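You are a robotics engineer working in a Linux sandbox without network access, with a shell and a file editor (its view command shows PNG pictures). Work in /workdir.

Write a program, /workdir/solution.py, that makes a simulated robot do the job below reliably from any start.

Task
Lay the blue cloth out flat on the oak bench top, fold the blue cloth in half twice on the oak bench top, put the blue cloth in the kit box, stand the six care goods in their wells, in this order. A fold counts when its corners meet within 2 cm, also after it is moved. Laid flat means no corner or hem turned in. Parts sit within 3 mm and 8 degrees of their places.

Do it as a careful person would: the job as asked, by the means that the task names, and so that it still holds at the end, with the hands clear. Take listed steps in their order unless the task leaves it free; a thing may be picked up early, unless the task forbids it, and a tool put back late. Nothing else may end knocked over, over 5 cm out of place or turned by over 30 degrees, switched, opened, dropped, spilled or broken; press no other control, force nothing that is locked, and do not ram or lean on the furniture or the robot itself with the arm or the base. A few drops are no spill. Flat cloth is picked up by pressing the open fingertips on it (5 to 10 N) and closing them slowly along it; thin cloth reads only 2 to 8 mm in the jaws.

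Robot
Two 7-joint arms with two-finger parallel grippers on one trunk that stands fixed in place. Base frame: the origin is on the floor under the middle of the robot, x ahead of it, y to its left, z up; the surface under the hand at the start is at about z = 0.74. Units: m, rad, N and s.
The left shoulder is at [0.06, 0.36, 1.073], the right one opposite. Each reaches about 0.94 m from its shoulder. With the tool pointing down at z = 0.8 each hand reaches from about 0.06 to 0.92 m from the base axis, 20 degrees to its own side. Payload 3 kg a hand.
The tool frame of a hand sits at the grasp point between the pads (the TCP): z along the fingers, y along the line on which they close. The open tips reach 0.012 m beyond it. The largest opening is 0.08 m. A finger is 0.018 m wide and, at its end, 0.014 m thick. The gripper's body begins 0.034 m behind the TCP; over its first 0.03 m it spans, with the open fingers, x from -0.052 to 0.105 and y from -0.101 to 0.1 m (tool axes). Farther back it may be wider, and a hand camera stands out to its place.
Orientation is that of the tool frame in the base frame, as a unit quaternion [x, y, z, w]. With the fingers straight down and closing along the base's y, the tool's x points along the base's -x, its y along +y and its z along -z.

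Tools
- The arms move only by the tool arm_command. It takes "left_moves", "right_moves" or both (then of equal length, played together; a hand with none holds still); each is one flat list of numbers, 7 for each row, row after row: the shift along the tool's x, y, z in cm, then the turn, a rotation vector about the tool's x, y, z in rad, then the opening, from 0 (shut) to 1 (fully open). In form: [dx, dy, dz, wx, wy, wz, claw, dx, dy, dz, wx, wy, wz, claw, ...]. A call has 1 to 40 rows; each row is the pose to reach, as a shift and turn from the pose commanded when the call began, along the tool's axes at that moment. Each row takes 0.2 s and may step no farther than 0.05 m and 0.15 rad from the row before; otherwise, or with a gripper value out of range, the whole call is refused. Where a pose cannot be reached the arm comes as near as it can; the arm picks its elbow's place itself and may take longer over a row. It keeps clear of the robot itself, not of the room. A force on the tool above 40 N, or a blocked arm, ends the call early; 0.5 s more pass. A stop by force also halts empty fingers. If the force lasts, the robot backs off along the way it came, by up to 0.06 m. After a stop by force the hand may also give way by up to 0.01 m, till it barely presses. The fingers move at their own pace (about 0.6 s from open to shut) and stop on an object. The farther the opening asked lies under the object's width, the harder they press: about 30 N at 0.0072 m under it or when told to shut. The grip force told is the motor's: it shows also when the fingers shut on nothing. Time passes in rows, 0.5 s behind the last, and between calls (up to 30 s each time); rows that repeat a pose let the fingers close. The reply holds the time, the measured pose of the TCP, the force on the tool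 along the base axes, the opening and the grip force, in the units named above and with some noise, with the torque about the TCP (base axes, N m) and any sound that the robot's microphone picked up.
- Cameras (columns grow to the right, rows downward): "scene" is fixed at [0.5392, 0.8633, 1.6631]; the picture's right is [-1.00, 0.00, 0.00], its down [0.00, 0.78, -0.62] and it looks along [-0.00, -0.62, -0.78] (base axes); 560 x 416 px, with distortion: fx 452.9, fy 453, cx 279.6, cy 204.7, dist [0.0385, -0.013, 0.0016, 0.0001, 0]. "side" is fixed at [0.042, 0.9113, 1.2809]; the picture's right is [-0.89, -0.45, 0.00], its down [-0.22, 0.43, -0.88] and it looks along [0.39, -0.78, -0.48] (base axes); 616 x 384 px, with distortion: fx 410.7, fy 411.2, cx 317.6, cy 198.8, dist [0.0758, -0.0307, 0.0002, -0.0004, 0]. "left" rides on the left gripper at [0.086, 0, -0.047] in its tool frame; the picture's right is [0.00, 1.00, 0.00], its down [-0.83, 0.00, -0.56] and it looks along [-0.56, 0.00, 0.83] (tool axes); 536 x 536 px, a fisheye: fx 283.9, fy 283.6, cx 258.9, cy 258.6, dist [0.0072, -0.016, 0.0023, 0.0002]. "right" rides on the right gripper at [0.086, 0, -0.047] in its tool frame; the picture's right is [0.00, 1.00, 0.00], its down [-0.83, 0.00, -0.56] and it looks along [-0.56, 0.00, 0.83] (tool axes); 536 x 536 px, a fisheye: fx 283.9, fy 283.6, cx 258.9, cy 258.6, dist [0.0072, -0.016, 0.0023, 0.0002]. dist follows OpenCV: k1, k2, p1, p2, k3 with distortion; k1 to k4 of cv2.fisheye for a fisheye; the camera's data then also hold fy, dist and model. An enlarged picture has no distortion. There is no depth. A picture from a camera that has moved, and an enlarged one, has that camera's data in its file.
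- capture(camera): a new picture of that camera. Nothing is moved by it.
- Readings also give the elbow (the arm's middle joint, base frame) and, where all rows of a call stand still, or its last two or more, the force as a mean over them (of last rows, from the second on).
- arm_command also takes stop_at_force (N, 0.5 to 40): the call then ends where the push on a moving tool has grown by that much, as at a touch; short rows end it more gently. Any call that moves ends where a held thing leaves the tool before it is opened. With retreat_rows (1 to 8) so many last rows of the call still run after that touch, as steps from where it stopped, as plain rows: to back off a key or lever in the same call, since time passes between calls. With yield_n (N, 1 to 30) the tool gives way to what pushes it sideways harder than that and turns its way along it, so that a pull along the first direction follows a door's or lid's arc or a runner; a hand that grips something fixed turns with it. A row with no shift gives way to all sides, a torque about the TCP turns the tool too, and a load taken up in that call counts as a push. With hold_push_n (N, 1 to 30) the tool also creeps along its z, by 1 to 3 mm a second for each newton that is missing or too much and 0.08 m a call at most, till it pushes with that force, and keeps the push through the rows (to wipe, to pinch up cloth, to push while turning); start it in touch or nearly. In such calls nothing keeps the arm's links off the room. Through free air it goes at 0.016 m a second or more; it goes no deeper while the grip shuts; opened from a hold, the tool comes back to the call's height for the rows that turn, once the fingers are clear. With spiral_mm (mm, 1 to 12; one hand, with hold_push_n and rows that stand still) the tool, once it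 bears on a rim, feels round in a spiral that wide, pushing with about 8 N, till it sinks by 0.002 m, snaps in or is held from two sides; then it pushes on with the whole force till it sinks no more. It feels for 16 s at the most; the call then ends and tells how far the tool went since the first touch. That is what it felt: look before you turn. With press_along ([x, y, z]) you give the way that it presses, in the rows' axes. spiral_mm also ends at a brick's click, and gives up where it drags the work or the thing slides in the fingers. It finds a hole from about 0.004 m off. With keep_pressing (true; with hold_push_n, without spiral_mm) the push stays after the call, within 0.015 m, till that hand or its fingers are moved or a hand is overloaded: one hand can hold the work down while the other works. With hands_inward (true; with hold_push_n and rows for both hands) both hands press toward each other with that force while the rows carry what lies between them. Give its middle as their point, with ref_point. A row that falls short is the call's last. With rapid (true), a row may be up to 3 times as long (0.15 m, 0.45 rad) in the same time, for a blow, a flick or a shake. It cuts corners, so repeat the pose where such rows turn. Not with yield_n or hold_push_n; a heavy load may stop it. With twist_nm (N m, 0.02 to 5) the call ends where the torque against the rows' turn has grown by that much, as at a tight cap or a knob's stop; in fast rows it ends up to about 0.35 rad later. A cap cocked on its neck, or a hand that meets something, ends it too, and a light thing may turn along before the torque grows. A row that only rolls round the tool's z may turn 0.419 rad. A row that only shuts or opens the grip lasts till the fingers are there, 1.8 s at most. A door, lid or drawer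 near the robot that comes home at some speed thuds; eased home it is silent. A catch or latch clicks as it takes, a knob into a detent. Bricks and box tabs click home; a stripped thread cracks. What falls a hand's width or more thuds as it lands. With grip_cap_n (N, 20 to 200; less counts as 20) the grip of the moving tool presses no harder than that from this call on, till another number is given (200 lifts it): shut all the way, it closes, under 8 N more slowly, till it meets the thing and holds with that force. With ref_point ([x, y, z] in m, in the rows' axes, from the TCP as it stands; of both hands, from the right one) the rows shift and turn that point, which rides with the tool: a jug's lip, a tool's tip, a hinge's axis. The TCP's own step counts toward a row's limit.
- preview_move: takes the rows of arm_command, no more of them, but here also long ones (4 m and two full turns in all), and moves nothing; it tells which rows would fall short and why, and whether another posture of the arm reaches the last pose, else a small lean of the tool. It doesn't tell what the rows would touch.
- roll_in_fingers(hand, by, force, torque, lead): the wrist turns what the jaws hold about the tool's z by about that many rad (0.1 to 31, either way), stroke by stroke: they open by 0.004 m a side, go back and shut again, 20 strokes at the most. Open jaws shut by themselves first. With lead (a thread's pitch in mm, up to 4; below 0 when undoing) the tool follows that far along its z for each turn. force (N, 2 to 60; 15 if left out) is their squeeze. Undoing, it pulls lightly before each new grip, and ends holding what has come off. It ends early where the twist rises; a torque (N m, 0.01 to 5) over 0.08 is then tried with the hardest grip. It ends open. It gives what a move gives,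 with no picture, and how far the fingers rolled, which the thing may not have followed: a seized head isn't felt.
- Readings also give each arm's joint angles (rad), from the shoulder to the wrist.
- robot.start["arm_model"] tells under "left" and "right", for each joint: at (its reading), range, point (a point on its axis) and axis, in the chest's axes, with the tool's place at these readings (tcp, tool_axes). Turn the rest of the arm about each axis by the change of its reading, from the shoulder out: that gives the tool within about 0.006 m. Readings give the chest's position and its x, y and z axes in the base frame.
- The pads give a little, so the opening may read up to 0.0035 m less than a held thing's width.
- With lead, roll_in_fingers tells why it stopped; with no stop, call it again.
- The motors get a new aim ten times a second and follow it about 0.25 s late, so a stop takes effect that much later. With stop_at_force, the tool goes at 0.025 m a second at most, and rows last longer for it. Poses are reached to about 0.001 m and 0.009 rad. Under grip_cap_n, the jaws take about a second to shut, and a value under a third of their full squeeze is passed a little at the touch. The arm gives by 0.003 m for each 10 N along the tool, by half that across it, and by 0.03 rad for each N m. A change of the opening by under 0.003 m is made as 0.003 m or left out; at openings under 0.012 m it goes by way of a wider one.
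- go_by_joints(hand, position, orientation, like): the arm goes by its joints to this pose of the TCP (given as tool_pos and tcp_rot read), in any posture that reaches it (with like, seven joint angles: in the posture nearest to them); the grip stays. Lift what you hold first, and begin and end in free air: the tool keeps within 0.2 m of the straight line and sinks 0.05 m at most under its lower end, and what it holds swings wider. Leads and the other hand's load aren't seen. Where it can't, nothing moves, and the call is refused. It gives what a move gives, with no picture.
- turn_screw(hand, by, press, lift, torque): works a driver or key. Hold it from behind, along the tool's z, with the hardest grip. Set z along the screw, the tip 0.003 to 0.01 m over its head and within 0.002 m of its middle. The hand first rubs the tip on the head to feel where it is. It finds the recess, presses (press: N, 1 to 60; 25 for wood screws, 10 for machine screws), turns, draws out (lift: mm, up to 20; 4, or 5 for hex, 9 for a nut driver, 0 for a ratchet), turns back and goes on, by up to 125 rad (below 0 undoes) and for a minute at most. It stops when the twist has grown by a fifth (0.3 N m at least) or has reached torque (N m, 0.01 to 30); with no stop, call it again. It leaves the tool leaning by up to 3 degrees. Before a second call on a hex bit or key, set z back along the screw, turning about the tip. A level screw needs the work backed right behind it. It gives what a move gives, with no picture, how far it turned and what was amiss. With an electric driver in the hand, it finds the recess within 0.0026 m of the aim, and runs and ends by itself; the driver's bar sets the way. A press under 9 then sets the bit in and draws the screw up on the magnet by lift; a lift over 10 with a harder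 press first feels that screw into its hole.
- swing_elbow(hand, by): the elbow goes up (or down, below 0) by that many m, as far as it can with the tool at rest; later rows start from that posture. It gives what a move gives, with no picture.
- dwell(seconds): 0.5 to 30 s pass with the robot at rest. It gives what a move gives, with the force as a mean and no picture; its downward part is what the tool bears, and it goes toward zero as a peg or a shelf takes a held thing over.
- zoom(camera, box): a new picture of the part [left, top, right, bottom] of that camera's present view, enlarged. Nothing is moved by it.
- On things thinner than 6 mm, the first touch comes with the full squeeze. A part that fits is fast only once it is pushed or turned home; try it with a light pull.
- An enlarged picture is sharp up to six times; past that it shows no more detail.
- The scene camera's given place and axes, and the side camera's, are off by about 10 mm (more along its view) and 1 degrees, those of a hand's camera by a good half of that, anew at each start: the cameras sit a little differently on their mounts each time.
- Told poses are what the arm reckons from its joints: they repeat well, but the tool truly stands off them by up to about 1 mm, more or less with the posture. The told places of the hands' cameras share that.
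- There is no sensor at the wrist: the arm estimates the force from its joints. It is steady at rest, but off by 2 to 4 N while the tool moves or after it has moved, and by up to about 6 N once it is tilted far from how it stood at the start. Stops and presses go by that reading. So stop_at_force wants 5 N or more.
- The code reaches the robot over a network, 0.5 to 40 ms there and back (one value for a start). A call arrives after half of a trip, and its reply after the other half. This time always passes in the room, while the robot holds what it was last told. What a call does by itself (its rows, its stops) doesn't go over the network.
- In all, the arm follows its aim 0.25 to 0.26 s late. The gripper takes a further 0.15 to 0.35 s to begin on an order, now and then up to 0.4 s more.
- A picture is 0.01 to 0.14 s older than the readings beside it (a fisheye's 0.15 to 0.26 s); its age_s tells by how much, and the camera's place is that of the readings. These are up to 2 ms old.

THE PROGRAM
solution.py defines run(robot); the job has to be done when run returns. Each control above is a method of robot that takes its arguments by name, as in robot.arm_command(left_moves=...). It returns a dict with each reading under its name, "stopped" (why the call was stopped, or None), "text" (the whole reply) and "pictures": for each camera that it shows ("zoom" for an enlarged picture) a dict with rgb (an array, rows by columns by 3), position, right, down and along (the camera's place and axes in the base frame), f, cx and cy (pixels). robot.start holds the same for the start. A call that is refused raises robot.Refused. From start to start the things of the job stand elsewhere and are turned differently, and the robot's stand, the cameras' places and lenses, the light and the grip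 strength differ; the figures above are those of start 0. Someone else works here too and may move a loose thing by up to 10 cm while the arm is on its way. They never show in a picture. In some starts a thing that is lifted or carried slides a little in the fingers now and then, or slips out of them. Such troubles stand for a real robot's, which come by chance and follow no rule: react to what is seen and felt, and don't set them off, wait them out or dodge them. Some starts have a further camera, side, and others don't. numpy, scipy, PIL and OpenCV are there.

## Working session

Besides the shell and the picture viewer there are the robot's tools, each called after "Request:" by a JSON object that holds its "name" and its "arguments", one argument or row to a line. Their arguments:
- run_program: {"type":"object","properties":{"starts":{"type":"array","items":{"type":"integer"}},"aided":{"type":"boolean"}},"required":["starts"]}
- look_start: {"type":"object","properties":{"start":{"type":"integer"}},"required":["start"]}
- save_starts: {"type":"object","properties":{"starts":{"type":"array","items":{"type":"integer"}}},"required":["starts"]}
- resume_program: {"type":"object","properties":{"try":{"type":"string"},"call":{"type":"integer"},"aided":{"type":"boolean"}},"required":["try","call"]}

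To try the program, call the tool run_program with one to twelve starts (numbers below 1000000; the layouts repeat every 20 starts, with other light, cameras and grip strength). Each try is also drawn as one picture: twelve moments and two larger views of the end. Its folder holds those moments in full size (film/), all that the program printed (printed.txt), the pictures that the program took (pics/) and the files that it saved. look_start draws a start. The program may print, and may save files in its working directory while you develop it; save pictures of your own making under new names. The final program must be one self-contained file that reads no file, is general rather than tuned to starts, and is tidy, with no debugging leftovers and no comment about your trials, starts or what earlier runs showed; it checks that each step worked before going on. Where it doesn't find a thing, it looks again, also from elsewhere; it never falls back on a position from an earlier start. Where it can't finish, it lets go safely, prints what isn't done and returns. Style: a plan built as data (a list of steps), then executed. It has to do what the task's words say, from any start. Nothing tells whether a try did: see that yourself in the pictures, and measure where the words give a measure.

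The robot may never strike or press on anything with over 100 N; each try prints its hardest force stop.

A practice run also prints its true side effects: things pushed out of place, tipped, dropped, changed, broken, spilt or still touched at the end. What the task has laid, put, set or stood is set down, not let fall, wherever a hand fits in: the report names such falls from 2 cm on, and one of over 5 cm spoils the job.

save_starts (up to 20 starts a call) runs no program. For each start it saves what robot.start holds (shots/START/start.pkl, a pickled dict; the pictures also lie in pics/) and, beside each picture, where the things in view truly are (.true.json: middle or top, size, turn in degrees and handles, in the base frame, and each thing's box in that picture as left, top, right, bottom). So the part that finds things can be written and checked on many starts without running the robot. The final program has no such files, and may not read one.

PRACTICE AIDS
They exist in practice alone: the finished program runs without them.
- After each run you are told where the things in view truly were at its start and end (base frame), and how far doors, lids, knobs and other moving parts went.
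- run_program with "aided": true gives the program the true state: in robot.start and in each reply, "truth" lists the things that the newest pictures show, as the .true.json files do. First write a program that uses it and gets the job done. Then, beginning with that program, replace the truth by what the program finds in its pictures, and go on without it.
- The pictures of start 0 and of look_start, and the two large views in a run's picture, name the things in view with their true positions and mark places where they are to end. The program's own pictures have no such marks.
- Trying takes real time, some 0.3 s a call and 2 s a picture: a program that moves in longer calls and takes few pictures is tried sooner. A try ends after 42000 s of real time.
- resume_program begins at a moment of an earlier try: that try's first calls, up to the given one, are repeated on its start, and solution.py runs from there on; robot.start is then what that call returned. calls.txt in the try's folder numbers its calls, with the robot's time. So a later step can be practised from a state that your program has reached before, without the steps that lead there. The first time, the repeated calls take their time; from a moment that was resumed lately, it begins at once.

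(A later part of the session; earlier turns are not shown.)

```bash
cd /workdir; cat > sumstarts.py <<'E'
import json,pickle,numpy as np,sys,os
from PIL import Image
for s in range(20):
    st=pickle.load(open(f'shots/{s}/start.pkl','rb'))
    print('==',s,list(st['pictures']),st['left_tool_pos'],st['right_tool_pos'],st['left_tcp_rot'],st['right_tcp_rot'],st['chest position'], st['pictures']['scene']['position'], st['pictures']['scene']['rgb'].shape)
    T={}
    for c in st['pictures']:
        for t in json.load(open(f'shots/{s}/pics/000_{c}.true.json'))['things']: T[t['name']]=t
    for n,t in T.items():
        t={k:v for k,v in t.items() if k not in('box','name','tilt','corners')}
        print('  ',n,' '.join(f'{k}={v}' for k,v in t.items()))
E
python3 sumstarts.py | head -150
```

```text
== 0 ['scene', 'right', 'left', 'side'] [0.6581, 0.2306, 1.0665] [0.5939, -0.3332, 0.9815] [0.0, 1.0, 0.0, 0.0] [0.0, 1.0, 0.0, 0.0] [0.0001, -0.0002, 1.0729] [0.5392 0.8633 1.6631] (416, 560, 3)
   blue cloth centre=[0.616, 0.327, 0.76] top_z=0.799 own_corners=[[0.531, 0.369, 0.746], [0.606, 0.312, 0.741], [0.586, 0.267, 0.743], [0.659, 0.414, 0.741]] lies_open=0.24
   oak bench top top=[0.69, -0.04, 0.74] size=[1.18, 0.68] yaw=-90.0
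   kit box top=[0.6, -0.218, 0.744] size=[0.184, 0.182] yaw=-90.0
   teal wash bottle centre=[0.465, -0.134, 0.775] size=[0.031, 0.031, 0.07] yaw=-50.0 foot_top_z=[0.74, 0.81]
   yellow wax stick centre=[0.522, -0.01, 0.768] size=[0.02, 0.02, 0.056] yaw=143.0 foot_top_z=[0.74, 0.796]
   pink polish jar centre=[0.406, -0.254, 0.761] size=[0.038, 0.038, 0.042] yaw=-122.0 foot_top_z=[0.74, 0.782]
   red dusting brush centre=[0.379, -0.425, 0.768] size=[0.014, 0.014, 0.057] yaw=6.0 foot_top_z=[0.74, 0.797]
   green silk reel centre=[0.481, -0.507, 0.763] size=[0.025, 0.025, 0.046] yaw=149.0 foot_top_z=[0.74, 0.786]
   purple pearl vial centre=[0.374, -0.196, 0.765] size=[0.016, 0.016, 0.05] yaw=101.0 foot_top_z=[0.74, 0.79]
   navy kit box centre=[0.6, -0.27, 0.753] size=[0.296, 0.19, 0.026] yaw=-90.0 foot_top_z=[0.74, 0.766]
   purple seed bead jar centre=[0.975, 0.28, 0.782] size=[0.062, 0.062, 0.084] yaw=-81.0 foot_top_z=[0.74, 0.824]
== 1 ['scene', 'right', 'left', 'side'] [0.4804, 0.0669, 1.0182] [0.4622, -0.3552, 1.0411] [0.0, 1.0, 0.0, -0.001] [-0.003, 1.0, -0.002, 0.0] [0.0001, -0.0001, 1.0732] [0.928  0.7754 1.6119] (416, 560, 3)
   blue cloth centre=[0.677, 0.166, 0.76] top_z=0.799 own_corners=[[0.602, 0.236, 0.744], [0.647, 0.173, 0.743], [0.642, 0.098, 0.772], [0.762, 0.228, 0.741]] lies_open=0.25
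   oak bench top top=[0.74, -0.14, 0.74] size=[1.18, 0.68] yaw=-90.0
   kit box top=[0.65, -0.318, 0.744] size=[0.184, 0.182] yaw=-90.0
   teal wash bottle centre=[0.498, -0.26, 0.775] size=[0.031, 0.031, 0.07] yaw=-16.0 foot_top_z=[0.74, 0.81]
   yellow wax stick centre=[0.443, -0.365, 0.768] size=[0.02, 0.02, 0.056] yaw=30.0 foot_top_z=[0.74, 0.796]
   pink polish jar centre=[0.594, -0.109, 0.761] size=[0.038, 0.038, 0.042] yaw=7.0 foot_top_z=[0.74, 0.782]
   red dusting brush centre=[0.512, -0.447, 0.768] size=[0.014, 0.014, 0.057] yaw=33.0 foot_top_z=[0.74, 0.797]
   green silk reel centre=[0.418, -0.279, 0.763] size=[0.025, 0.025, 0.046] yaw=161.0 foot_top_z=[0.74, 0.786]
   purple pearl vial centre=[0.568, -0.182, 0.765] size=[0.016, 0.016, 0.05] yaw=167.0 foot_top_z=[0.74, 0.79]
   navy kit box centre=[0.65, -0.37, 0.753] size=[0.296, 0.19, 0.026] yaw=-90.0 foot_top_z=[0.74, 0.766]
== 2 ['scene', 'right', 'left', 'side'] [0.483, 0.0473, 0.9987] [0.4179, -0.3606, 1.0743] [0.0, 1.0, 0.0, 0.0] [0.0, 1.0, 0.0, 0.0] [0.0001, 0.0, 1.0733] [0.3999 0.9002 1.578 ] (416, 560, 3)
   blue cloth centre=[0.53, 0.279, 0.759] top_z=0.797 own_corners=[[0.459, 0.334, 0.76], [0.521, 0.277, 0.74], [0.5, 0.222, 0.742], [0.576, 0.364, 0.741]] lies_open=0.26
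   oak bench top top=[0.59, -0.09, 0.74] size=[1.18, 0.68] yaw=-90.0
   kit box top=[0.5, -0.268, 0.744] size=[0.184, 0.182] yaw=-90.0
   teal wash bottle centre=[0.283, -0.321, 0.775] size=[0.031, 0.031, 0.07] yaw=44.0 foot_top_z=[0.74, 0.81]
   yellow wax stick centre=[0.377, -0.058, 0.768] size=[0.02, 0.02, 0.056] yaw=-34.0 foot_top_z=[0.74, 0.796]
   pink polish jar centre=[0.299, -0.205, 0.761] size=[0.038, 0.038, 0.042] yaw=108.0 foot_top_z=[0.74, 0.782]
   red dusting brush centre=[0.355, -0.404, 0.768] size=[0.014, 0.014, 0.057] yaw=11.0 foot_top_z=[0.74, 0.797]
   green silk reel centre=[0.36, -0.578, 0.763] size=[0.025, 0.025, 0.046] yaw=87.0 foot_top_z=[0.74, 0.786]
   purple pearl vial centre=[0.33, -0.513, 0.765] size=[0.016, 0.016, 0.05] yaw=-81.0 foot_top_z=[0.74, 0.79]
   navy kit box centre=[0.5, -0.32, 0.753] size=[0.296, 0.19, 0.026] yaw=-90.0 foot_top_z=[0.74, 0.766]
== 3 ['scene', 'right', 'left', 'side'] [0.5956, 0.2632, 1.0202] [0.501, -0.2438, 1.0876] [-0.001, 1.0, 0.0, 0.0] [-0.001, 1.0, 0.0, 0.0] [0.0, -0.0002, 1.073] [0.1363 1.4334 1.3292] (416, 560, 3)
   blue cloth centre=[0.566, 0.358, 0.76] top_z=0.796 own_corners=[[0.463, 0.354, 0.749], [0.539, 0.319, 0.743], [0.6, 0.264, 0.757], [0.611, 0.438, 0.741]] lies_open=0.25
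   oak bench top top=[0.69, 0.01, 0.74] size=[1.18, 0.68] yaw=-90.0
   kit box top=[0.6, -0.168, 0.744] size=[0.184, 0.182] yaw=-90.0
   teal wash bottle centre=[0.383, -0.354, 0.775] size=[0.031, 0.031, 0.07] yaw=135.0 foot_top_z=[0.74, 0.81]
   yellow wax stick centre=[0.533, -0.441, 0.768] size=[0.02, 0.02, 0.056] yaw=7.0 foot_top_z=[0.74, 0.796]
   pink polish jar centre=[0.516, 0.053, 0.761] size=[0.038, 0.038, 0.042] yaw=-88.0 foot_top_z=[0.74, 0.782]
   red dusting brush centre=[0.371, -0.238, 0.768] size=[0.014, 0.014, 0.057] yaw=-4.0 foot_top_z=[0.74, 0.797]
   green silk reel centre=[0.455, -0.262, 0.763] size=[0.025, 0.025, 0.046] yaw=111.0 foot_top_z=[0.74, 0.786]
   purple pearl vial centre=[0.405, -0.305, 0.765] size=[0.016, 0.016, 0.05] yaw=-14.0 foot_top_z=[0.74, 0.79]
   navy kit box centre=[0.6, -0.22, 0.753] size=[0.296, 0.19, 0.026] yaw=-90.0 foot_top_z=[0.74, 0.766]
== 4 ['scene', 'right', 'left', 'side'] [0.676, 0.1743, 0.9984] [0.5761, -0.3574, 1.0492] [0.0, 1.0, 0.0, 0.0] [0.0, 1.0, 0.0, 0.0] [-0.0001, 0.0002, 1.0729] [ 0.7601 -0.0502  2.0992] (416, 560, 3)
   blue cloth centre=[0.604, 0.157, 0.759] top_z=0.792 own_corners=[[0.535, 0.229, 0.755], [0.58, 0.163, 0.741], [0.575, 0.091, 0.745], [0.69, 0.21, 0.741]] lies_open=0.29
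   oak bench top top=[0.74, -0.09, 0.74] size=[1.18, 0.68] yaw=-90.0
   kit box top=[0.65, -0.268, 0.744] size=[0.184, 0.182] yaw=-90.0
   teal wash bottle centre=[0.471, -0.191, 0.775] size=[0.031, 0.031, 0.07] yaw=-63.0 foot_top_z=[0.74, 0.81]
   yellow wax stick centre=[0.48, -0.312, 0.768] size=[0.02, 0.02, 0.056] yaw=83.0 foot_top_z=[0.74, 0.796]
   pink polish jar centre=[0.446, -0.111, 0.761] size=[0.038, 0.038, 0.042] yaw=-118.0 foot_top_z=[0.74, 0.782]
   red dusting brush centre=[0.457, -0.486, 0.768] size=[0.014, 0.014, 0.057] yaw=1.0 foot_top_z=[0.74, 0.797]
   green silk reel centre=[0.466, -0.379, 0.763] size=[0.025, 0.025, 0.046] yaw=-96.0 foot_top_z=[0.74, 0.786]
   purple pearl vial centre=[0.526, -0.042, 0.765] size=[0.016, 0.016, 0.05] yaw=79.0 foot_top_z=[0.74, 0.79]
   navy kit box centre=[0.65, -0.32, 0.753] size=[0.296, 0.19, 0.026] yaw=-90.0 foot_top_z=[0.74, 0.766]
   purple seed bead jar centre=[1.025, 0.23, 0.782] size=[0.062, 0.062, 0.084] yaw=-81.0 foot_top_z=[0.74, 0.824]
   green seed bead jar centre=[1.035, 0.32, 0.782] size=[0.062, 0.062, 0.084] yaw=-90.0 foot_top_z=[0.74, 0.824]
== 5 ['scene', 'right', 'left', 'side'] [0.5148, 0.1834, 1.0278] [0.4989, -0.2317, 1.04] [0.001, 1.0, 0.0, 0.0] [0.0, 1.0, 0.0, 0.0] [0.0001, -0.0001, 1.0728] [0.7766 0.1811 2.0862] (416, 560, 3)
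   blue cloth centre=[0.547, 0.423, 0.757] top_z=0.793 own_corners=[[0.471, 0.487, 0.746], [0.535, 0.417, 0.74], [0.527, 0.293, 0.741], [0.634, 0.503, 0.741]] lies_open=0.32
   oak bench top top=[0.64, 0.06, 0.74] size=[1.18, 0.68] yaw=-90.0
   kit box top=[0.55, -0.118, 0.744] size=[0.184, 0.182] yaw=-90.0
   teal wash bottle centre=[0.33, -0.331, 0.775] size=[0.031, 0.031, 0.07] yaw=81.0 foot_top_z=[0.74, 0.81]
   yellow wax stick centre=[0.417, -0.362, 0.768] size=[0.02, 0.02, 0.056] yaw=157.0 foot_top_z=[0.74, 0.796]
   pink polish jar centre=[0.388, -0.159, 0.761] size=[0.038, 0.038, 0.042] yaw=-132.0 foot_top_z=[0.74, 0.782]
   red dusting brush centre=[0.49, -0.429, 0.768] size=[0.014, 0.014, 0.057] yaw=26.0 foot_top_z=[0.74, 0.797]
   green silk reel centre=[0.33, -0.229, 0.763] size=[0.025, 0.025, 0.046] yaw=24.0 foot_top_z=[0.74, 0.786]
   purple pearl vial centre=[0.412, 0.035, 0.765] size=[0.016, 0.016, 0.05] yaw=-66.0 foot_top_z=[0.74, 0.79]
   navy kit box centre=[0.55, -0.17, 0.753] size=[0.296, 0.19, 0.026] yaw=-90.0 foot_top_z=[0.74, 0.766]
== 6 ['scene', 'right', 'left', 'side'] [0.4802, 0.0689, 0.983] [0.5461, -0.3347, 1.0632] [0.0, 1.0, 0.0, 0.0] [0.0, 1.0, 0.0, -0.001] [-0.0001, 0.0, 1.0729] [0.2639 0.8626 1.5719] (416, 560, 3)
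   blue cloth centre=[0.456, 0.239, 0.761] top_z=0.796 own_corners=[[0.374, 0.268, 0.753], [0.447, 0.235, 0.741], [0.422, 0.182, 0.741], [0.501, 0.337, 0.741]] lies_open=0.24
   oak bench top top=[0.59, -0.09, 0.74] size=[1.18, 0.68] yaw=-90.0
   kit box top=[0.5, -0.268, 0.744] size=[0.184, 0.182] yaw=-90.0
   teal wash bottle centre=[0.408, -0.503, 0.775] size=[0.031, 0.031, 0.07] yaw=-80.0 foot_top_z=[0.74, 0.81]
   yellow wax stick centre=[0.364, -0.231, 0.768] size=[0.02, 0.02, 0.056] yaw=68.0 foot_top_z=[0.74, 0.796]
   pink polish jar centre=[0.374, -0.119, 0.761] size=[0.038, 0.038, 0.042] yaw=7.0 foot_top_z=[0.74, 0.782]
   red dusting brush centre=[0.303, -0.413, 0.768] size=[0.014, 0.014, 0.057] yaw=-24.0 foot_top_z=[0.74, 0.797]
   green silk reel centre=[0.36, -0.288, 0.763] size=[0.025, 0.025, 0.046] yaw=93.0 foot_top_z=[0.74, 0.786]
   purple pearl vial centre=[0.29, -0.493, 0.765] size=[0.016, 0.016, 0.05] yaw=-11.0 foot_top_z=[0.74, 0.79]
   navy kit box centre=[0.5, -0.32, 0.753] size=[0.296, 0.19, 0.026] yaw=-90.0 foot_top_z=[0.74, 0.766]
== 7 ['scene', 'right', 'left', 'side'] [0.5914, 0.1984, 1.0437] [0.4455, -0.2693, 1.0391] [0.001, 1.0, 0.0, 0.0] [0.0, 1.0, 0.0, 0.0] [-0.0, -0.0, 1.0728] [0.1631 0.9059 1.4863] (416, 560, 3)
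   blue cloth centre=[0.534, 0.314, 0.757] top_z=0.795 own_corners=[[0.43, 0.328, 0.745], [0.517, 0.303, 0.741], [0.589, 0.198, 0.742], [0.58, 0.395, 0.741]] lies_open=0.3
   oak bench top top=[0.59, -0.09, 0.74] size=[1.18, 0.68] yaw=-90.0
   kit box top=[0.5, -0.268, 0.744] size=[0.184, 0.182] yaw=-90.0
   teal wash bottle centre=[0.292, -0.108, 0.775] size=[0.031, 0.031, 0.07] yaw=39.0 foot_top_z=[0.74, 0.81]
   yellow wax stick centre=[0.282, -0.403, 0.768] size=[0.02, 0.02, 0.056] yaw=43.0 foot_top_z=[0.74, 0.796]
   pink polish jar centre=[0.32, -0.32, 0.761] size=[0.038, 0.038, 0.042] yaw=63.0 foot_top_z=[0.74, 0.782]
   red dusting brush centre=[0.402, -0.496, 0.768] size=[0.014, 0.014, 0.057] yaw=13.0 foot_top_z=[0.74, 0.797]
   green silk reel centre=[0.301, -0.252, 0.763] size=[0.025, 0.025, 0.046] yaw=32.0 foot_top_z=[0.74, 0.786]
   purple pearl vial centre=[0.361, -0.07, 0.765] size=[0.016, 0.016, 0.05] yaw=-60.0 foot_top_z=[0.74, 0.79]
   navy kit box centre=[0.5, -0.32, 0.753] size=[0.296, 0.19, 0.026] yaw=-90.0 foot_top_z=[0.74, 0.766]
   purple seed bead jar centre=[0.875, 0.23, 0.782] size=[0.062, 0.062, 0.084] yaw=-81.0 foot_top_z=[0.74, 0.824]
   green seed bead jar centre=[0.885, 0.32, 0.782] size=[0.062, 0.062, 0.084] yaw=-90.0 foot_top_z=[0.74, 0.824]
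   orange seed bead jar centre=[0.87, 0.41, 0.782] size=[0.062, 0.062, 0.084] yaw=-99.0 foot_top_z=[0.74, 0.824]
== 8 ['scene', 'right', 'left', 'side'] [0.4807, 0.2654, 1.0732] [0.6502, -0.1814, 1.0325] [0.0, 1.0, 0.0, 0.0] [0.0, 1.0, 0.0, 0.0] [0.0001, -0.0001, 1.0729] [0.2304 1.0258 1.5747] (416, 560, 3)
   blue cloth centre=[0.451, 0.435, 0.758] top_z=0.79 own_corners=[[0.351, 0.44, 0.751], [0.434, 0.422, 0.741], [0.473, 0.364, 0.755], [0.446, 0.542, 0.741]] lies_open=0.29
   oak bench top top=[0.54, 0.06, 0.74] size=[1.18, 0.68] yaw=-90.0
   kit box top=[0.45, -0.118, 0.744] size=[0.184, 0.182] yaw=-90.0
   teal wash bottle centre=[0.269, 0.069, 0.775] size=[0.031, 0.031, 0.07] yaw=47.0 foot_top_z=[0.74, 0.81]
   yellow wax stick centre=[0.306, -0.005, 0.768] size=[0.02, 0.02, 0.056] yaw=-146.0 foot_top_z=[0.74, 0.796]
   pink polish jar centre=[0.29, -0.191, 0.761] size=[0.038, 0.038, 0.042] yaw=88.0 foot_top_z=[0.74, 0.782]
   red dusting brush centre=[0.396, -0.369, 0.768] size=[0.014, 0.014, 0.057] yaw=3.0 foot_top_z=[0.74, 0.797]
   green silk reel centre=[0.315, -0.313, 0.763] size=[0.025, 0.025, 0.046] yaw=177.0 foot_top_z=[0.74, 0.786]
   purple pearl vial centre=[0.255, -0.276, 0.765] size=[0.016, 0.016, 0.05] yaw=146.0 foot_top_z=[0.74, 0.79]
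   navy kit box centre=[0.45, -0.17, 0.753] size=[0.296, 0.19, 0.026] yaw=-90.0 foot_top_z=[0.74, 0.766]
== 9 ['scene', 'right', 'left', 'side'] [0.5423, 0.1109, 1.0828] [0.5496, -0.3284, 0.9869] [0.0, 1.0, 0.0, 0.0] [0.0, 1.0, 0.0, 0.0] [0.0001, -0.0001, 1.0731] [0.1927 0.7433 1.6919] (416, 560, 3)
   blue cloth centre=[0.584, 0.232, 0.756] top_z=0.789 own_corners=[[0.508, 0.314, 0.753], [0.561, 0.233, 0.741], [0.592, 0.089, 0.741], [0.651, 0.296, 0.741]] lies_open=0.31
   oak bench top top=[0.64, -0.09, 0.74] size=[1.18, 0.68] yaw=-90.0
   kit box top=[0.55, -0.268, 0.744] size=[0.184, 0.182] yaw=-90.0
   teal wash bottle centre=[0.352, -0.225, 0.775] size=[0.031, 0.031, 0.07] yaw=7.0 foot_top_z=[0.74, 0.81]
   yellow wax stick centre=[0.411, -0.225, 0.768] size=[0.02, 0.02, 0.056] yaw=156.0 foot_top_z=[0.74, 0.796]
   pink polish jar centre=[0.434, -0.123, 0.761] size=[0.038, 0.038, 0.042] yaw=100.0 foot_top_z=[0.74, 0.782]
   red dusting brush centre=[0.387, -0.48, 0.768] size=[0.014, 0.014, 0.057] yaw=-18.0 foot_top_z=[0.74, 0.797]
   green silk reel centre=[0.317, -0.292, 0.763] size=[0.025, 0.025, 0.046] yaw=80.0 foot_top_z=[0.74, 0.786]
   purple pearl vial centre=[0.385, -0.341, 0.765] size=[0.016, 0.016, 0.05] yaw=173.0 foot_top_z=[0.74, 0.79]
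   navy kit box centre=[0.55, -0.32, 0.753] size=[0.296, 0.19, 0.026] yaw=-90.0 foot_top_z=[0.74, 0.766]
== 10 ['scene', 'right', 'left', 'side'] [0.6035, 0.1539, 1.0475] [0.4869, -0.3814, 0.9839] [0.0, 1.0, 0.0, 0.0] [0.0, 1.0, 0.0, 0.0] [0.0001, 0.0, 1.0731] [0.3598 1.226  2.2713] (416, 560, 3)
   blue cloth centre=[0.641, 0.133, 0.757] top_z=0.794 own_corners=[[0.541, 0.146, 0.747], [0.625, 0.119, 0.741], [0.672, 0.08, 0.757], [0.672, 0.227, 0.741]] lies_open=0.29
   oak bench top top=[0.74, -0.14, 0.74] size=[1.18, 0.68] yaw=-90.0
   kit box top=[0.65, -0.318, 0.744] size=[0.184, 0.182] yaw=-90.0
   teal wash bottle centre=[0.438, -0.357, 0.775] size=[0.031, 0.031, 0.07] yaw=-147.0 foot_top_z=[0.74, 0.81]
   yellow wax stick centre=[0.558, -0.622, 0.768] size=[0.02, 0.02, 0.056] yaw=-147.0 foot_top_z=[0.74, 0.796]
   pink polish jar centre=[0.459, -0.272, 0.761] size=[0.038, 0.038, 0.042] yaw=156.0 foot_top_z=[0.74, 0.782]
   red dusting brush centre=[0.603, -0.543, 0.768] size=[0.014, 0.014, 0.057] yaw=-23.0 foot_top_z=[0.74, 0.797]
   green silk reel centre=[0.499, -0.127, 0.763] size=[0.025, 0.025, 0.046] yaw=114.0 foot_top_z=[0.74, 0.786]
   purple pearl vial centre=[0.517, -0.513, 0.765] size=[0.016, 0.016, 0.05] yaw=-130.0 foot_top_z=[0.74, 0.79]
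   navy kit box centre=[0.65, -0.37, 0.753] size=[0.296, 0.19, 0.026] yaw=-90.0 foot_top_z=[0.74, 0.766]
== 11 ['scene', 'right', 'left', 'side'] [0.6719, 0.0375, 1.0161] [0.4978, -0.488, 1.0122] [0.0, 1.0, 0.0, 0.0] [0.0, 1.0, 0.0, 0.0] [-0.0002, -0.0001, 1.073] [0.5447 0.8689 1.5474] (416, 560, 3)
   blue cloth centre=[0.533, 0.17, 0.757] top_z=0.799 own_corners=[[0.439, 0.212, 0.746], [0.51, 0.169, 0.742], [0.549, 0.03, 0.742], [0.609, 0.223, 0.741]] lies_open=0.31
   oak bench top top=[0.64, -0.14, 0.74] size=[1.18, 0.68] yaw=-90.0
   kit box top=[0.55, -0.318, 0.744] size=[0.184, 0.182] yaw=-90.0
   teal wash bottle centre=[0.34, -0.265, 0.775] size=[0.031, 0.031, 0.07] yaw=-128.0 foot_top_z=[0.74, 0.81]
   yellow wax stick centre=[0.326, -0.553, 0.768] size=[0.02, 0.02, 0.056] yaw=-123.0 foot_top_z=[0.74, 0.796]
   pink polish jar centre=[0.409, -0.449, 0.761] size=[0.038, 0.038, 0.042] yaw=142.0 foot_top_z=[0.74, 0.782]
   red dusting brush centre=[0.374, -0.387, 0.768] size=[0.014, 0.014, 0.057] yaw=-31.0 foot_top_z=[0.74, 0.797]
   green silk reel centre=[0.375, -0.648, 0.763] size=[0.025, 0.025, 0.046] yaw=-165.0 foot_top_z=[0.74, 0.786]
   purple pearl vial centre=[0.455, -0.073, 0.765] size=[0.016, 0.016, 0.05] yaw=-166.0 foot_top_z=[0.74, 0.79]
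   navy kit box centre=[0.55, -0.37, 0.753] size=[0.296, 0.19, 0.026] yaw=-90.0 foot_top_z=[0.74, 0.766]
   purple seed bead jar centre=[0.925, 0.18, 0.782] size=[0.062, 0.062, 0.084] yaw=-81.0 foot_top_z=[0.74, 0.824]
   green seed bead jar centre=[0.935, 0.27, 0.782] size=[0.062, 0.062, 0.084] yaw=-90.0 foot_top_z=[0.74, 0.824]
== 12 ['scene', 'right', 'left', 'side'] [0.5235, 0.2892, 0.9914] [0.4954, -0.2554, 0.9909] [-0.001, 1.0, 0.0, 0.0] [0.0, 1.0, 0.0, 0.0] [-0.0001, 0.0002, 1.073] [1.0135 0.8966 1.6133] (416, 560, 3)
   blue cloth centre=[0.696, 0.382, 0.759] top_z=0.799 own_corners=[[0.611, 0.443, 0.751], [0.672, 0.391, 0.741], [0.667, 0.324, 0.753], [0.773, 0.479, 0.741]] lies_open=0.32
   oak bench top top=[0.79, 0.01, 0.74] size=[1.18, 0.68] yaw=-90.0
   kit box top=[0.7, -0.168, 0.744] size=[0.184, 0.182] yaw=-90.0
   teal wash bottle centre=[0.643, 0.089, 0.775] size=[0.031, 0.031, 0.07] yaw=47.0 foot_top_z=[0.74, 0.81]
   yellow wax stick centre=[0.518, -0.219, 0.768] size=[0.02, 0.02, 0.056] yaw=27.0 foot_top_z=[0.74, 0.796]
   pink polish jar centre=[0.568, -0.428, 0.761] size=[0.038, 0.038, 0.042] yaw=144.0 foot_top_z=[0.74, 0.782]
   red dusting brush centre=[0.514, -0.387, 0.768] size=[0.014, 0.014, 0.057] yaw=4.0 foot_top_z=[0.74, 0.797]
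   green silk reel centre=[0.552, -0.097, 0.763] size=[0.025, 0.025, 0.046] yaw=155.0 foot_top_z=[0.74, 0.786]
   purple pearl vial centre=[0.483, -0.304, 0.765] size=[0.016, 0.016, 0.05] yaw=-70.0 foot_top_z=[0.74, 0.79]Exception ignored on flushing sys.stdout:
BrokenPipeError: [Errno 32] Broken pipe
```

```bash
cd /workdir; mkdir -p v; python3 -c "
from PIL import Image
for c in ['scene']:
  for k in range(2):
    ims=[Image.open(f'shots/{s}/pics/000_{c}.png') for s in range(k*10,k*10+10)]
    W=Image.new('RGB',(560*4,416*3))
    for i,im in enumerate(ims): W.paste(im,((i%4)*560,(i//4)*416))
    W.save(f'v/{c}{k}.png')
"
```

```text
(no output)
```

View /workdir/v/scene0.png

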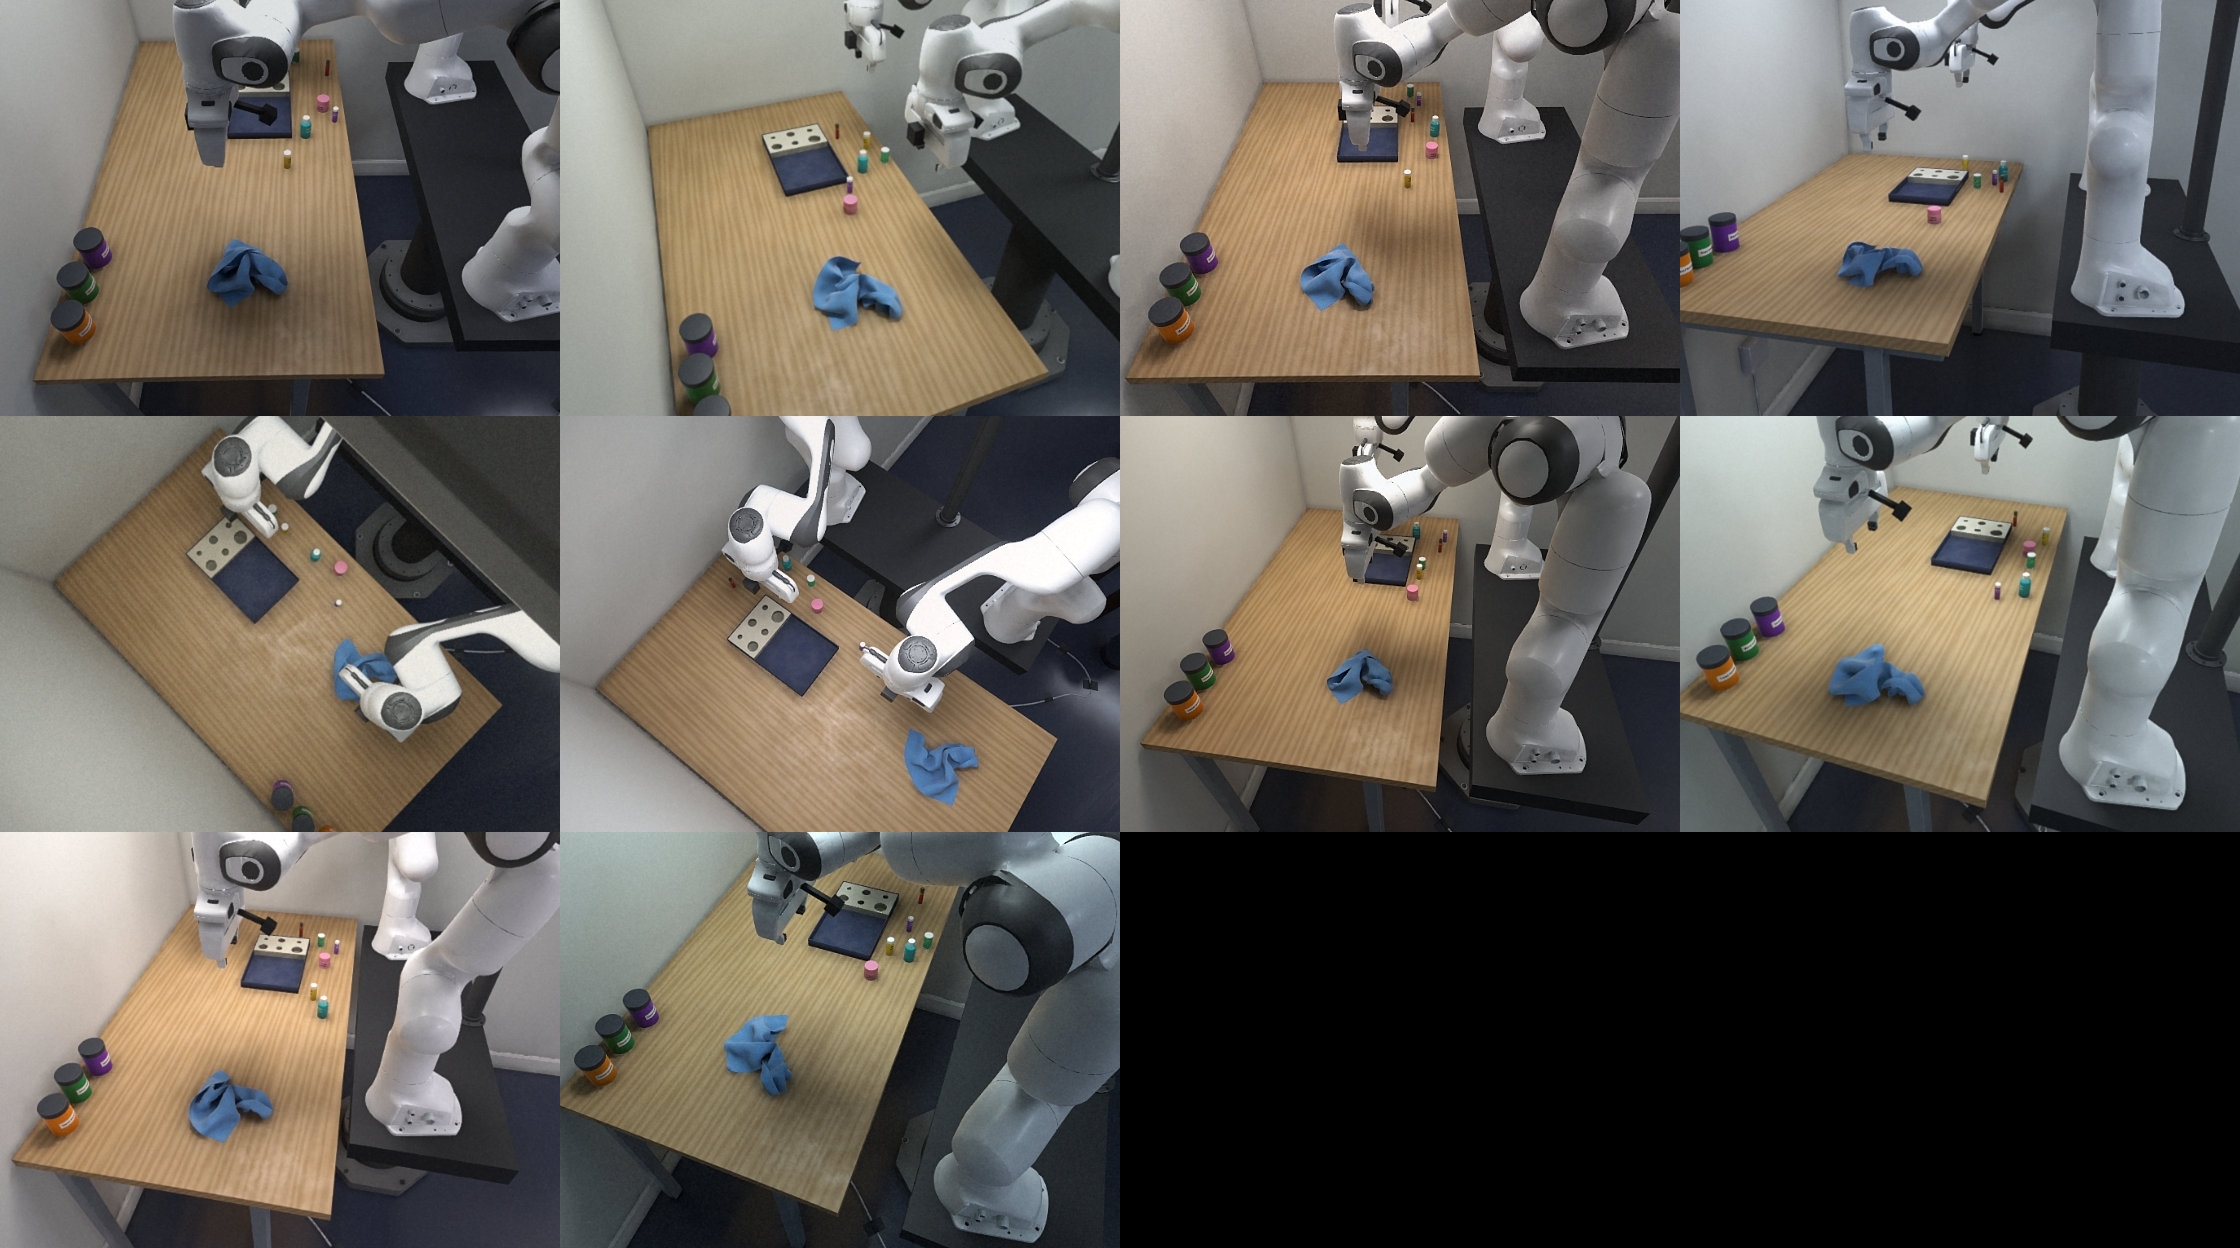

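View /workdir/v/scene1.png

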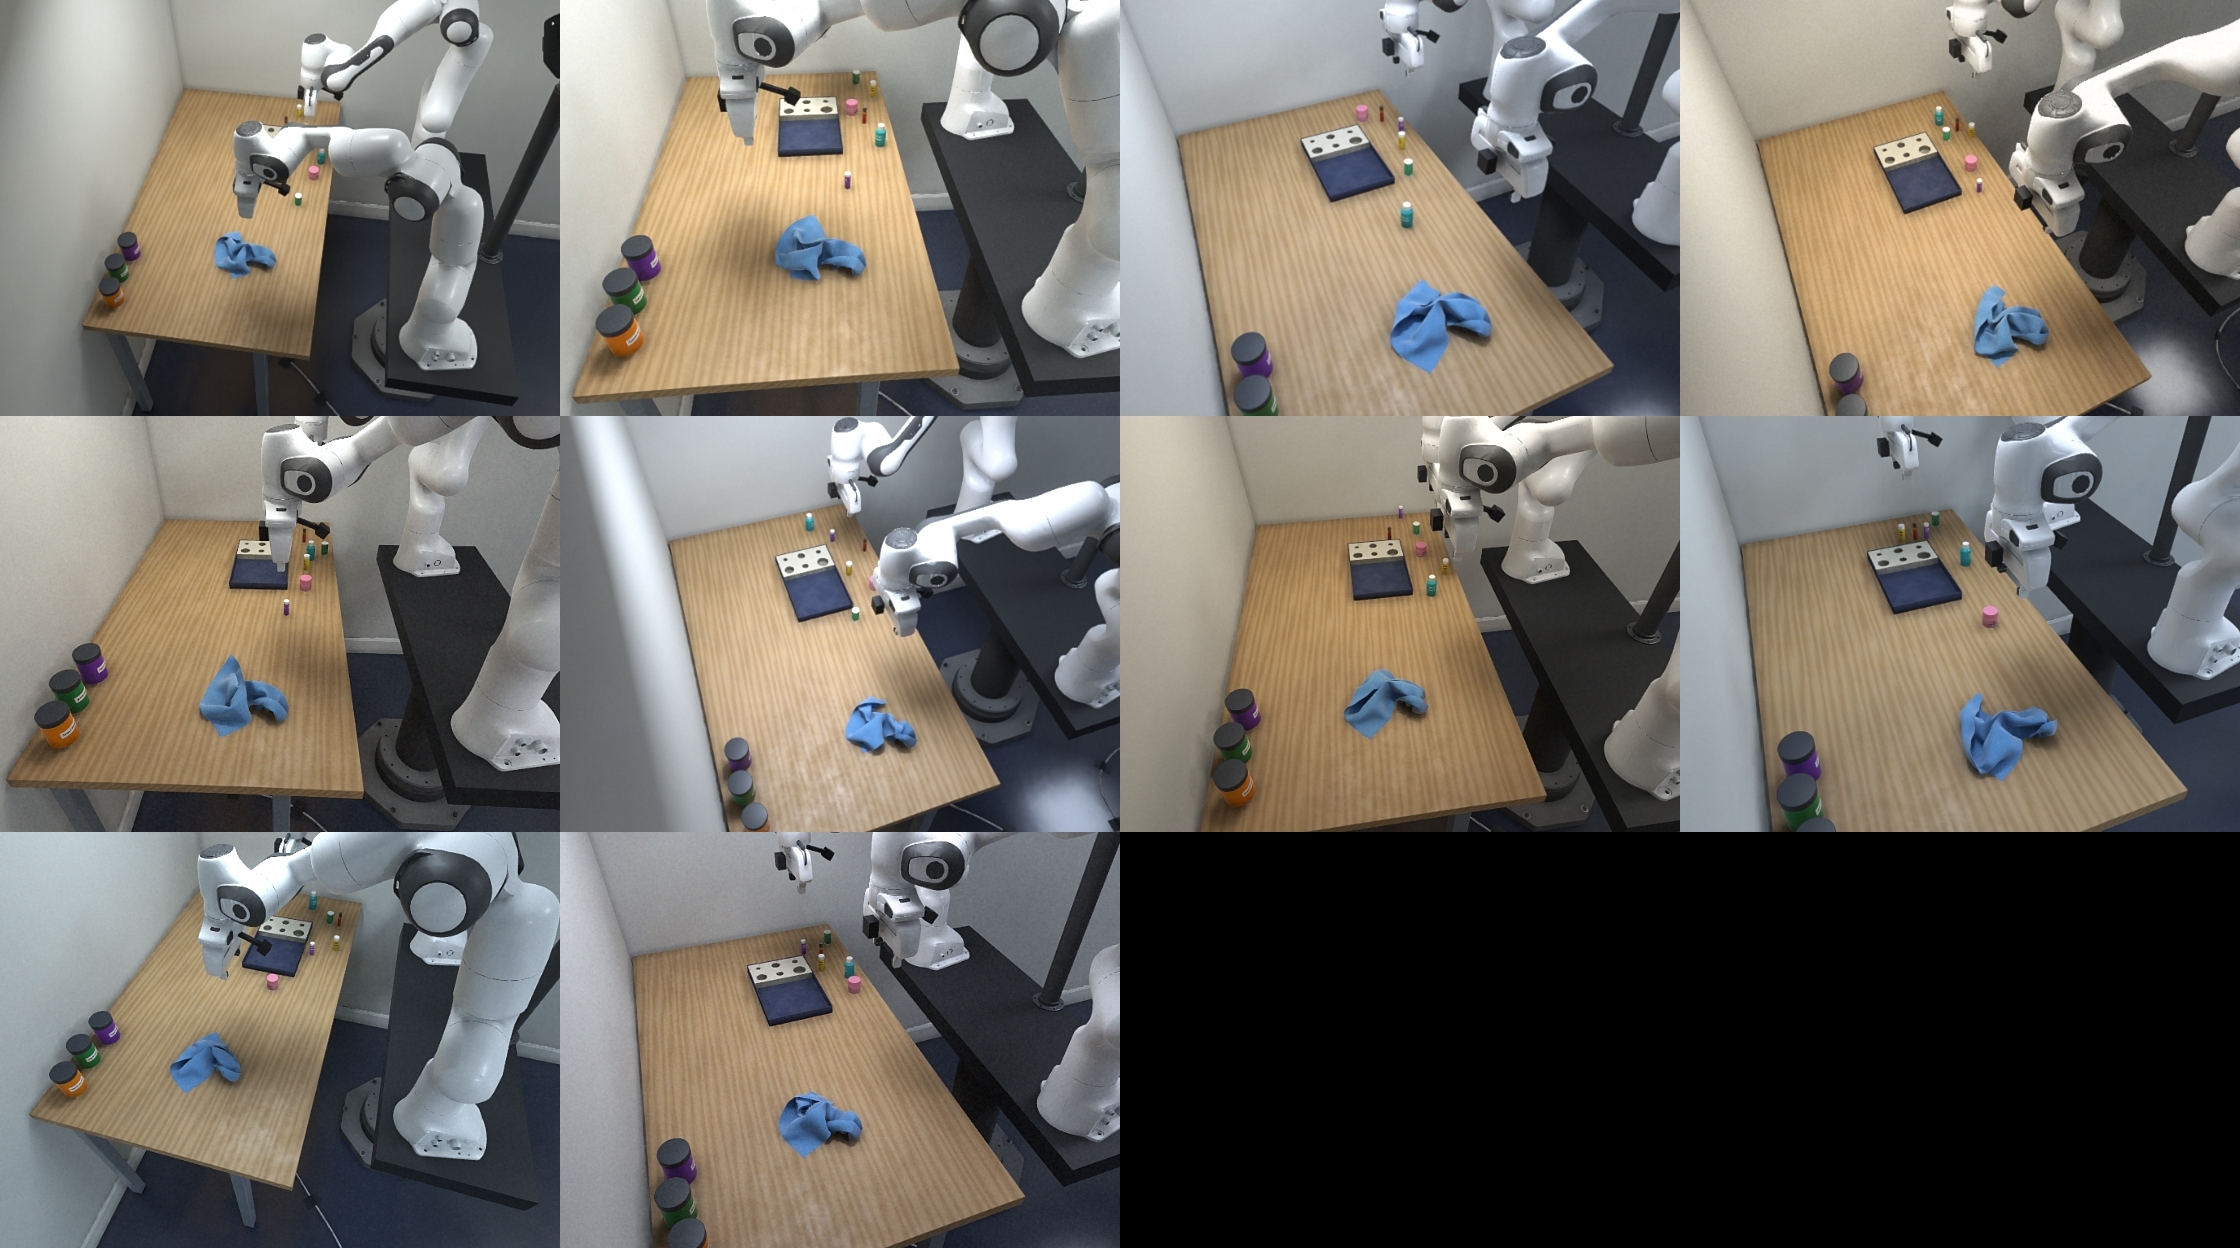

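```bash
cd /workdir; cat > cam.py <<'E'
import numpy as np, cv2
def project(p,P):
    P=np.asarray(P,float); d=P-np.asarray(p['position'])
    x=d@np.asarray(p['right']);y=d@np.asarray(p['down']);z=d@np.asarray(p['along'])
    m=p.get('model'); k=p.get('dist')
    if m=='fisheye':
        r=np.hypot(x,y); t=np.arctan2(r,z); t2=t*t
        td=t*(1+t2*(k[0]+t2*(k[1]+t2*(k[2]+t2*k[3]))))
        s=td/np.maximum(r,1e-12); a=x*s;b=y*s
    else:
        a=x/z;b=y/z
        if k is not None:
            r2=a*a+b*b; g=1+r2*(k[0]+r2*(k[1]+r2*k[4]))
            a,b=a*g+2*k[2]*a*b+k[3]*(r2+2*a*a), b*g+k[2]*(r2+2*b*b)+2*k[3]*a*b
    return np.stack([p['cx']+p['f']*a,p['cy']+p.get('fy',p['f'])*b],-1)
def ortho(p,c,half,res,z):
    n=int(2*half/res); u=(np.arange(n)-n/2+.5)*res
    X,Y=np.meshgrid(c[0]-u,c[1]-u,indexing='ij')
    uv=project(p,np.stack([X,Y,np.full_like(X,z)],-1)).astype(np.float32)
    return cv2.remap(np.ascontiguousarray(p['rgb']),uv[...,0],uv[...,1],cv2.INTER_CUBIC)
E
python3 -c "
import json,pickle,numpy as np,cv2
from cam import *
from PIL import Image
W=np.zeros((4*300,5*300,3),np.uint8)
for s in range(20):
    st=pickle.load(open(f'shots/{s}/start.pkl','rb'))
    T={}
    for c in st['pictures']:
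        for t in json.load(open(f'shots/{s}/pics/000_{c}.true.json'))['things']: T[t['name']]=t
    c=T['blue cloth']; b=T['oak bench top']['top']; k=T['navy kit box']
    print(s,list(st['pictures'])[3:],'bench',b,'box',k['centre'][:2],k['yaw'],'cloth rel',np.round(np.array(c['centre'])-b,2)[:2], 'maxgoodY rel',round(max(t['centre'][1] for n,t in T.items() if 'size' in t and 'centre' in t and t['size'][0]<.05)-b[1],3))
    im=ortho(st['pictures']['left'],c['centre'],.15,.001,.75)
    for i,q in enumerate(c['own_corners']):
        uv=(int(150-(q[1]-c['centre'][1])*1000),int(150-(q[0]-c['centre'][0])*1000))
        cv2.circle(im,uv,4,(255,0,0),1); cv2.putText(im,str(i),uv,0,.4,(255,255,0))
    W[s//5*300:s//5*300+300,s%5*300:s%5*300+300]=im
Image.fromarray(W).save('v/cl.png')
"
```

```text
0 ['side'] bench [0.69, -0.04, 0.74] box [0.6, -0.27] -90.0 cloth rel [-0.07  0.37] maxgoodY rel 0.03
1 ['side'] bench [0.74, -0.14, 0.74] box [0.65, -0.37] -90.0 cloth rel [-0.06  0.31] maxgoodY rel 0.031
2 ['side'] bench [0.59, -0.09, 0.74] box [0.5, -0.32] -90.0 cloth rel [-0.06  0.37] maxgoodY rel 0.032
3 ['side'] bench [0.69, 0.01, 0.74] box [0.6, -0.22] -90.0 cloth rel [-0.12  0.35] maxgoodY rel 0.043
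4 ['side'] bench [0.74, -0.09, 0.74] box [0.65, -0.32] -90.0 cloth rel [-0.14  0.25] maxgoodY rel 0.048
5 ['side'] bench [0.64, 0.06, 0.74] box [0.55, -0.17] -90.0 cloth rel [-0.09  0.36] maxgoodY rel -0.025
6 ['side'] bench [0.59, -0.09, 0.74] box [0.5, -0.32] -90.0 cloth rel [-0.13  0.33] maxgoodY rel -0.029
7 ['side'] bench [0.59, -0.09, 0.74] box [0.5, -0.32] -90.0 cloth rel [-0.06  0.4 ] maxgoodY rel 0.02
8 ['side'] bench [0.54, 0.06, 0.74] box [0.45, -0.17] -90.0 cloth rel [-0.09  0.38] maxgoodY rel 0.009
9 ['side'] bench [0.64, -0.09, 0.74] box [0.55, -0.32] -90.0 cloth rel [-0.06  0.32] maxgoodY rel -0.033
10 ['side'] bench [0.74, -0.14, 0.74] box [0.65, -0.37] -90.0 cloth rel [-0.1   0.27] maxgoodY rel 0.013
11 ['side'] bench [0.64, -0.14, 0.74] box [0.55, -0.37] -90.0 cloth rel [-0.11  0.31] maxgoodY rel 0.067
12 ['side'] bench [0.79, 0.01, 0.74] box [0.7, -0.22] -90.0 cloth rel [-0.09  0.37] maxgoodY rel 0.079
13 ['side'] bench [0.79, -0.04, 0.74] box [0.7, -0.27] -90.0 cloth rel [-0.1   0.36] maxgoodY rel -0.076
14 ['side'] bench [0.69, -0.09, 0.74] box [0.6, -0.32] -90.0 cloth rel [-0.1   0.39] maxgoodY rel 0.047
15 ['side'] bench [0.79, -0.04, 0.74] box [0.7, -0.27] -90.0 cloth rel [-0.11  0.36] maxgoodY rel -0.04
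16 ['side'] bench [0.64, -0.19, 0.74] box [0.55, -0.42] -90.0 cloth rel [-0.06  0.31] maxgoodY rel -0.079
17 ['side'] bench [0.64, 0.06, 0.74] box [0.55, -0.17] -90.0 cloth rel [-0.1   0.37] maxgoodY rel 0.038
18 ['side'] bench [0.69, 0.01, 0.74] box [0.6, -0.22] -90.0 cloth rel [-0.05  0.33] maxgoodY rel -0.019
19 ['side'] bench [0.64, -0.09, 0.74] box [0.55, -0.32] -90.0 cloth rel [-0.03  0.29] maxgoodY rel -0.165
```

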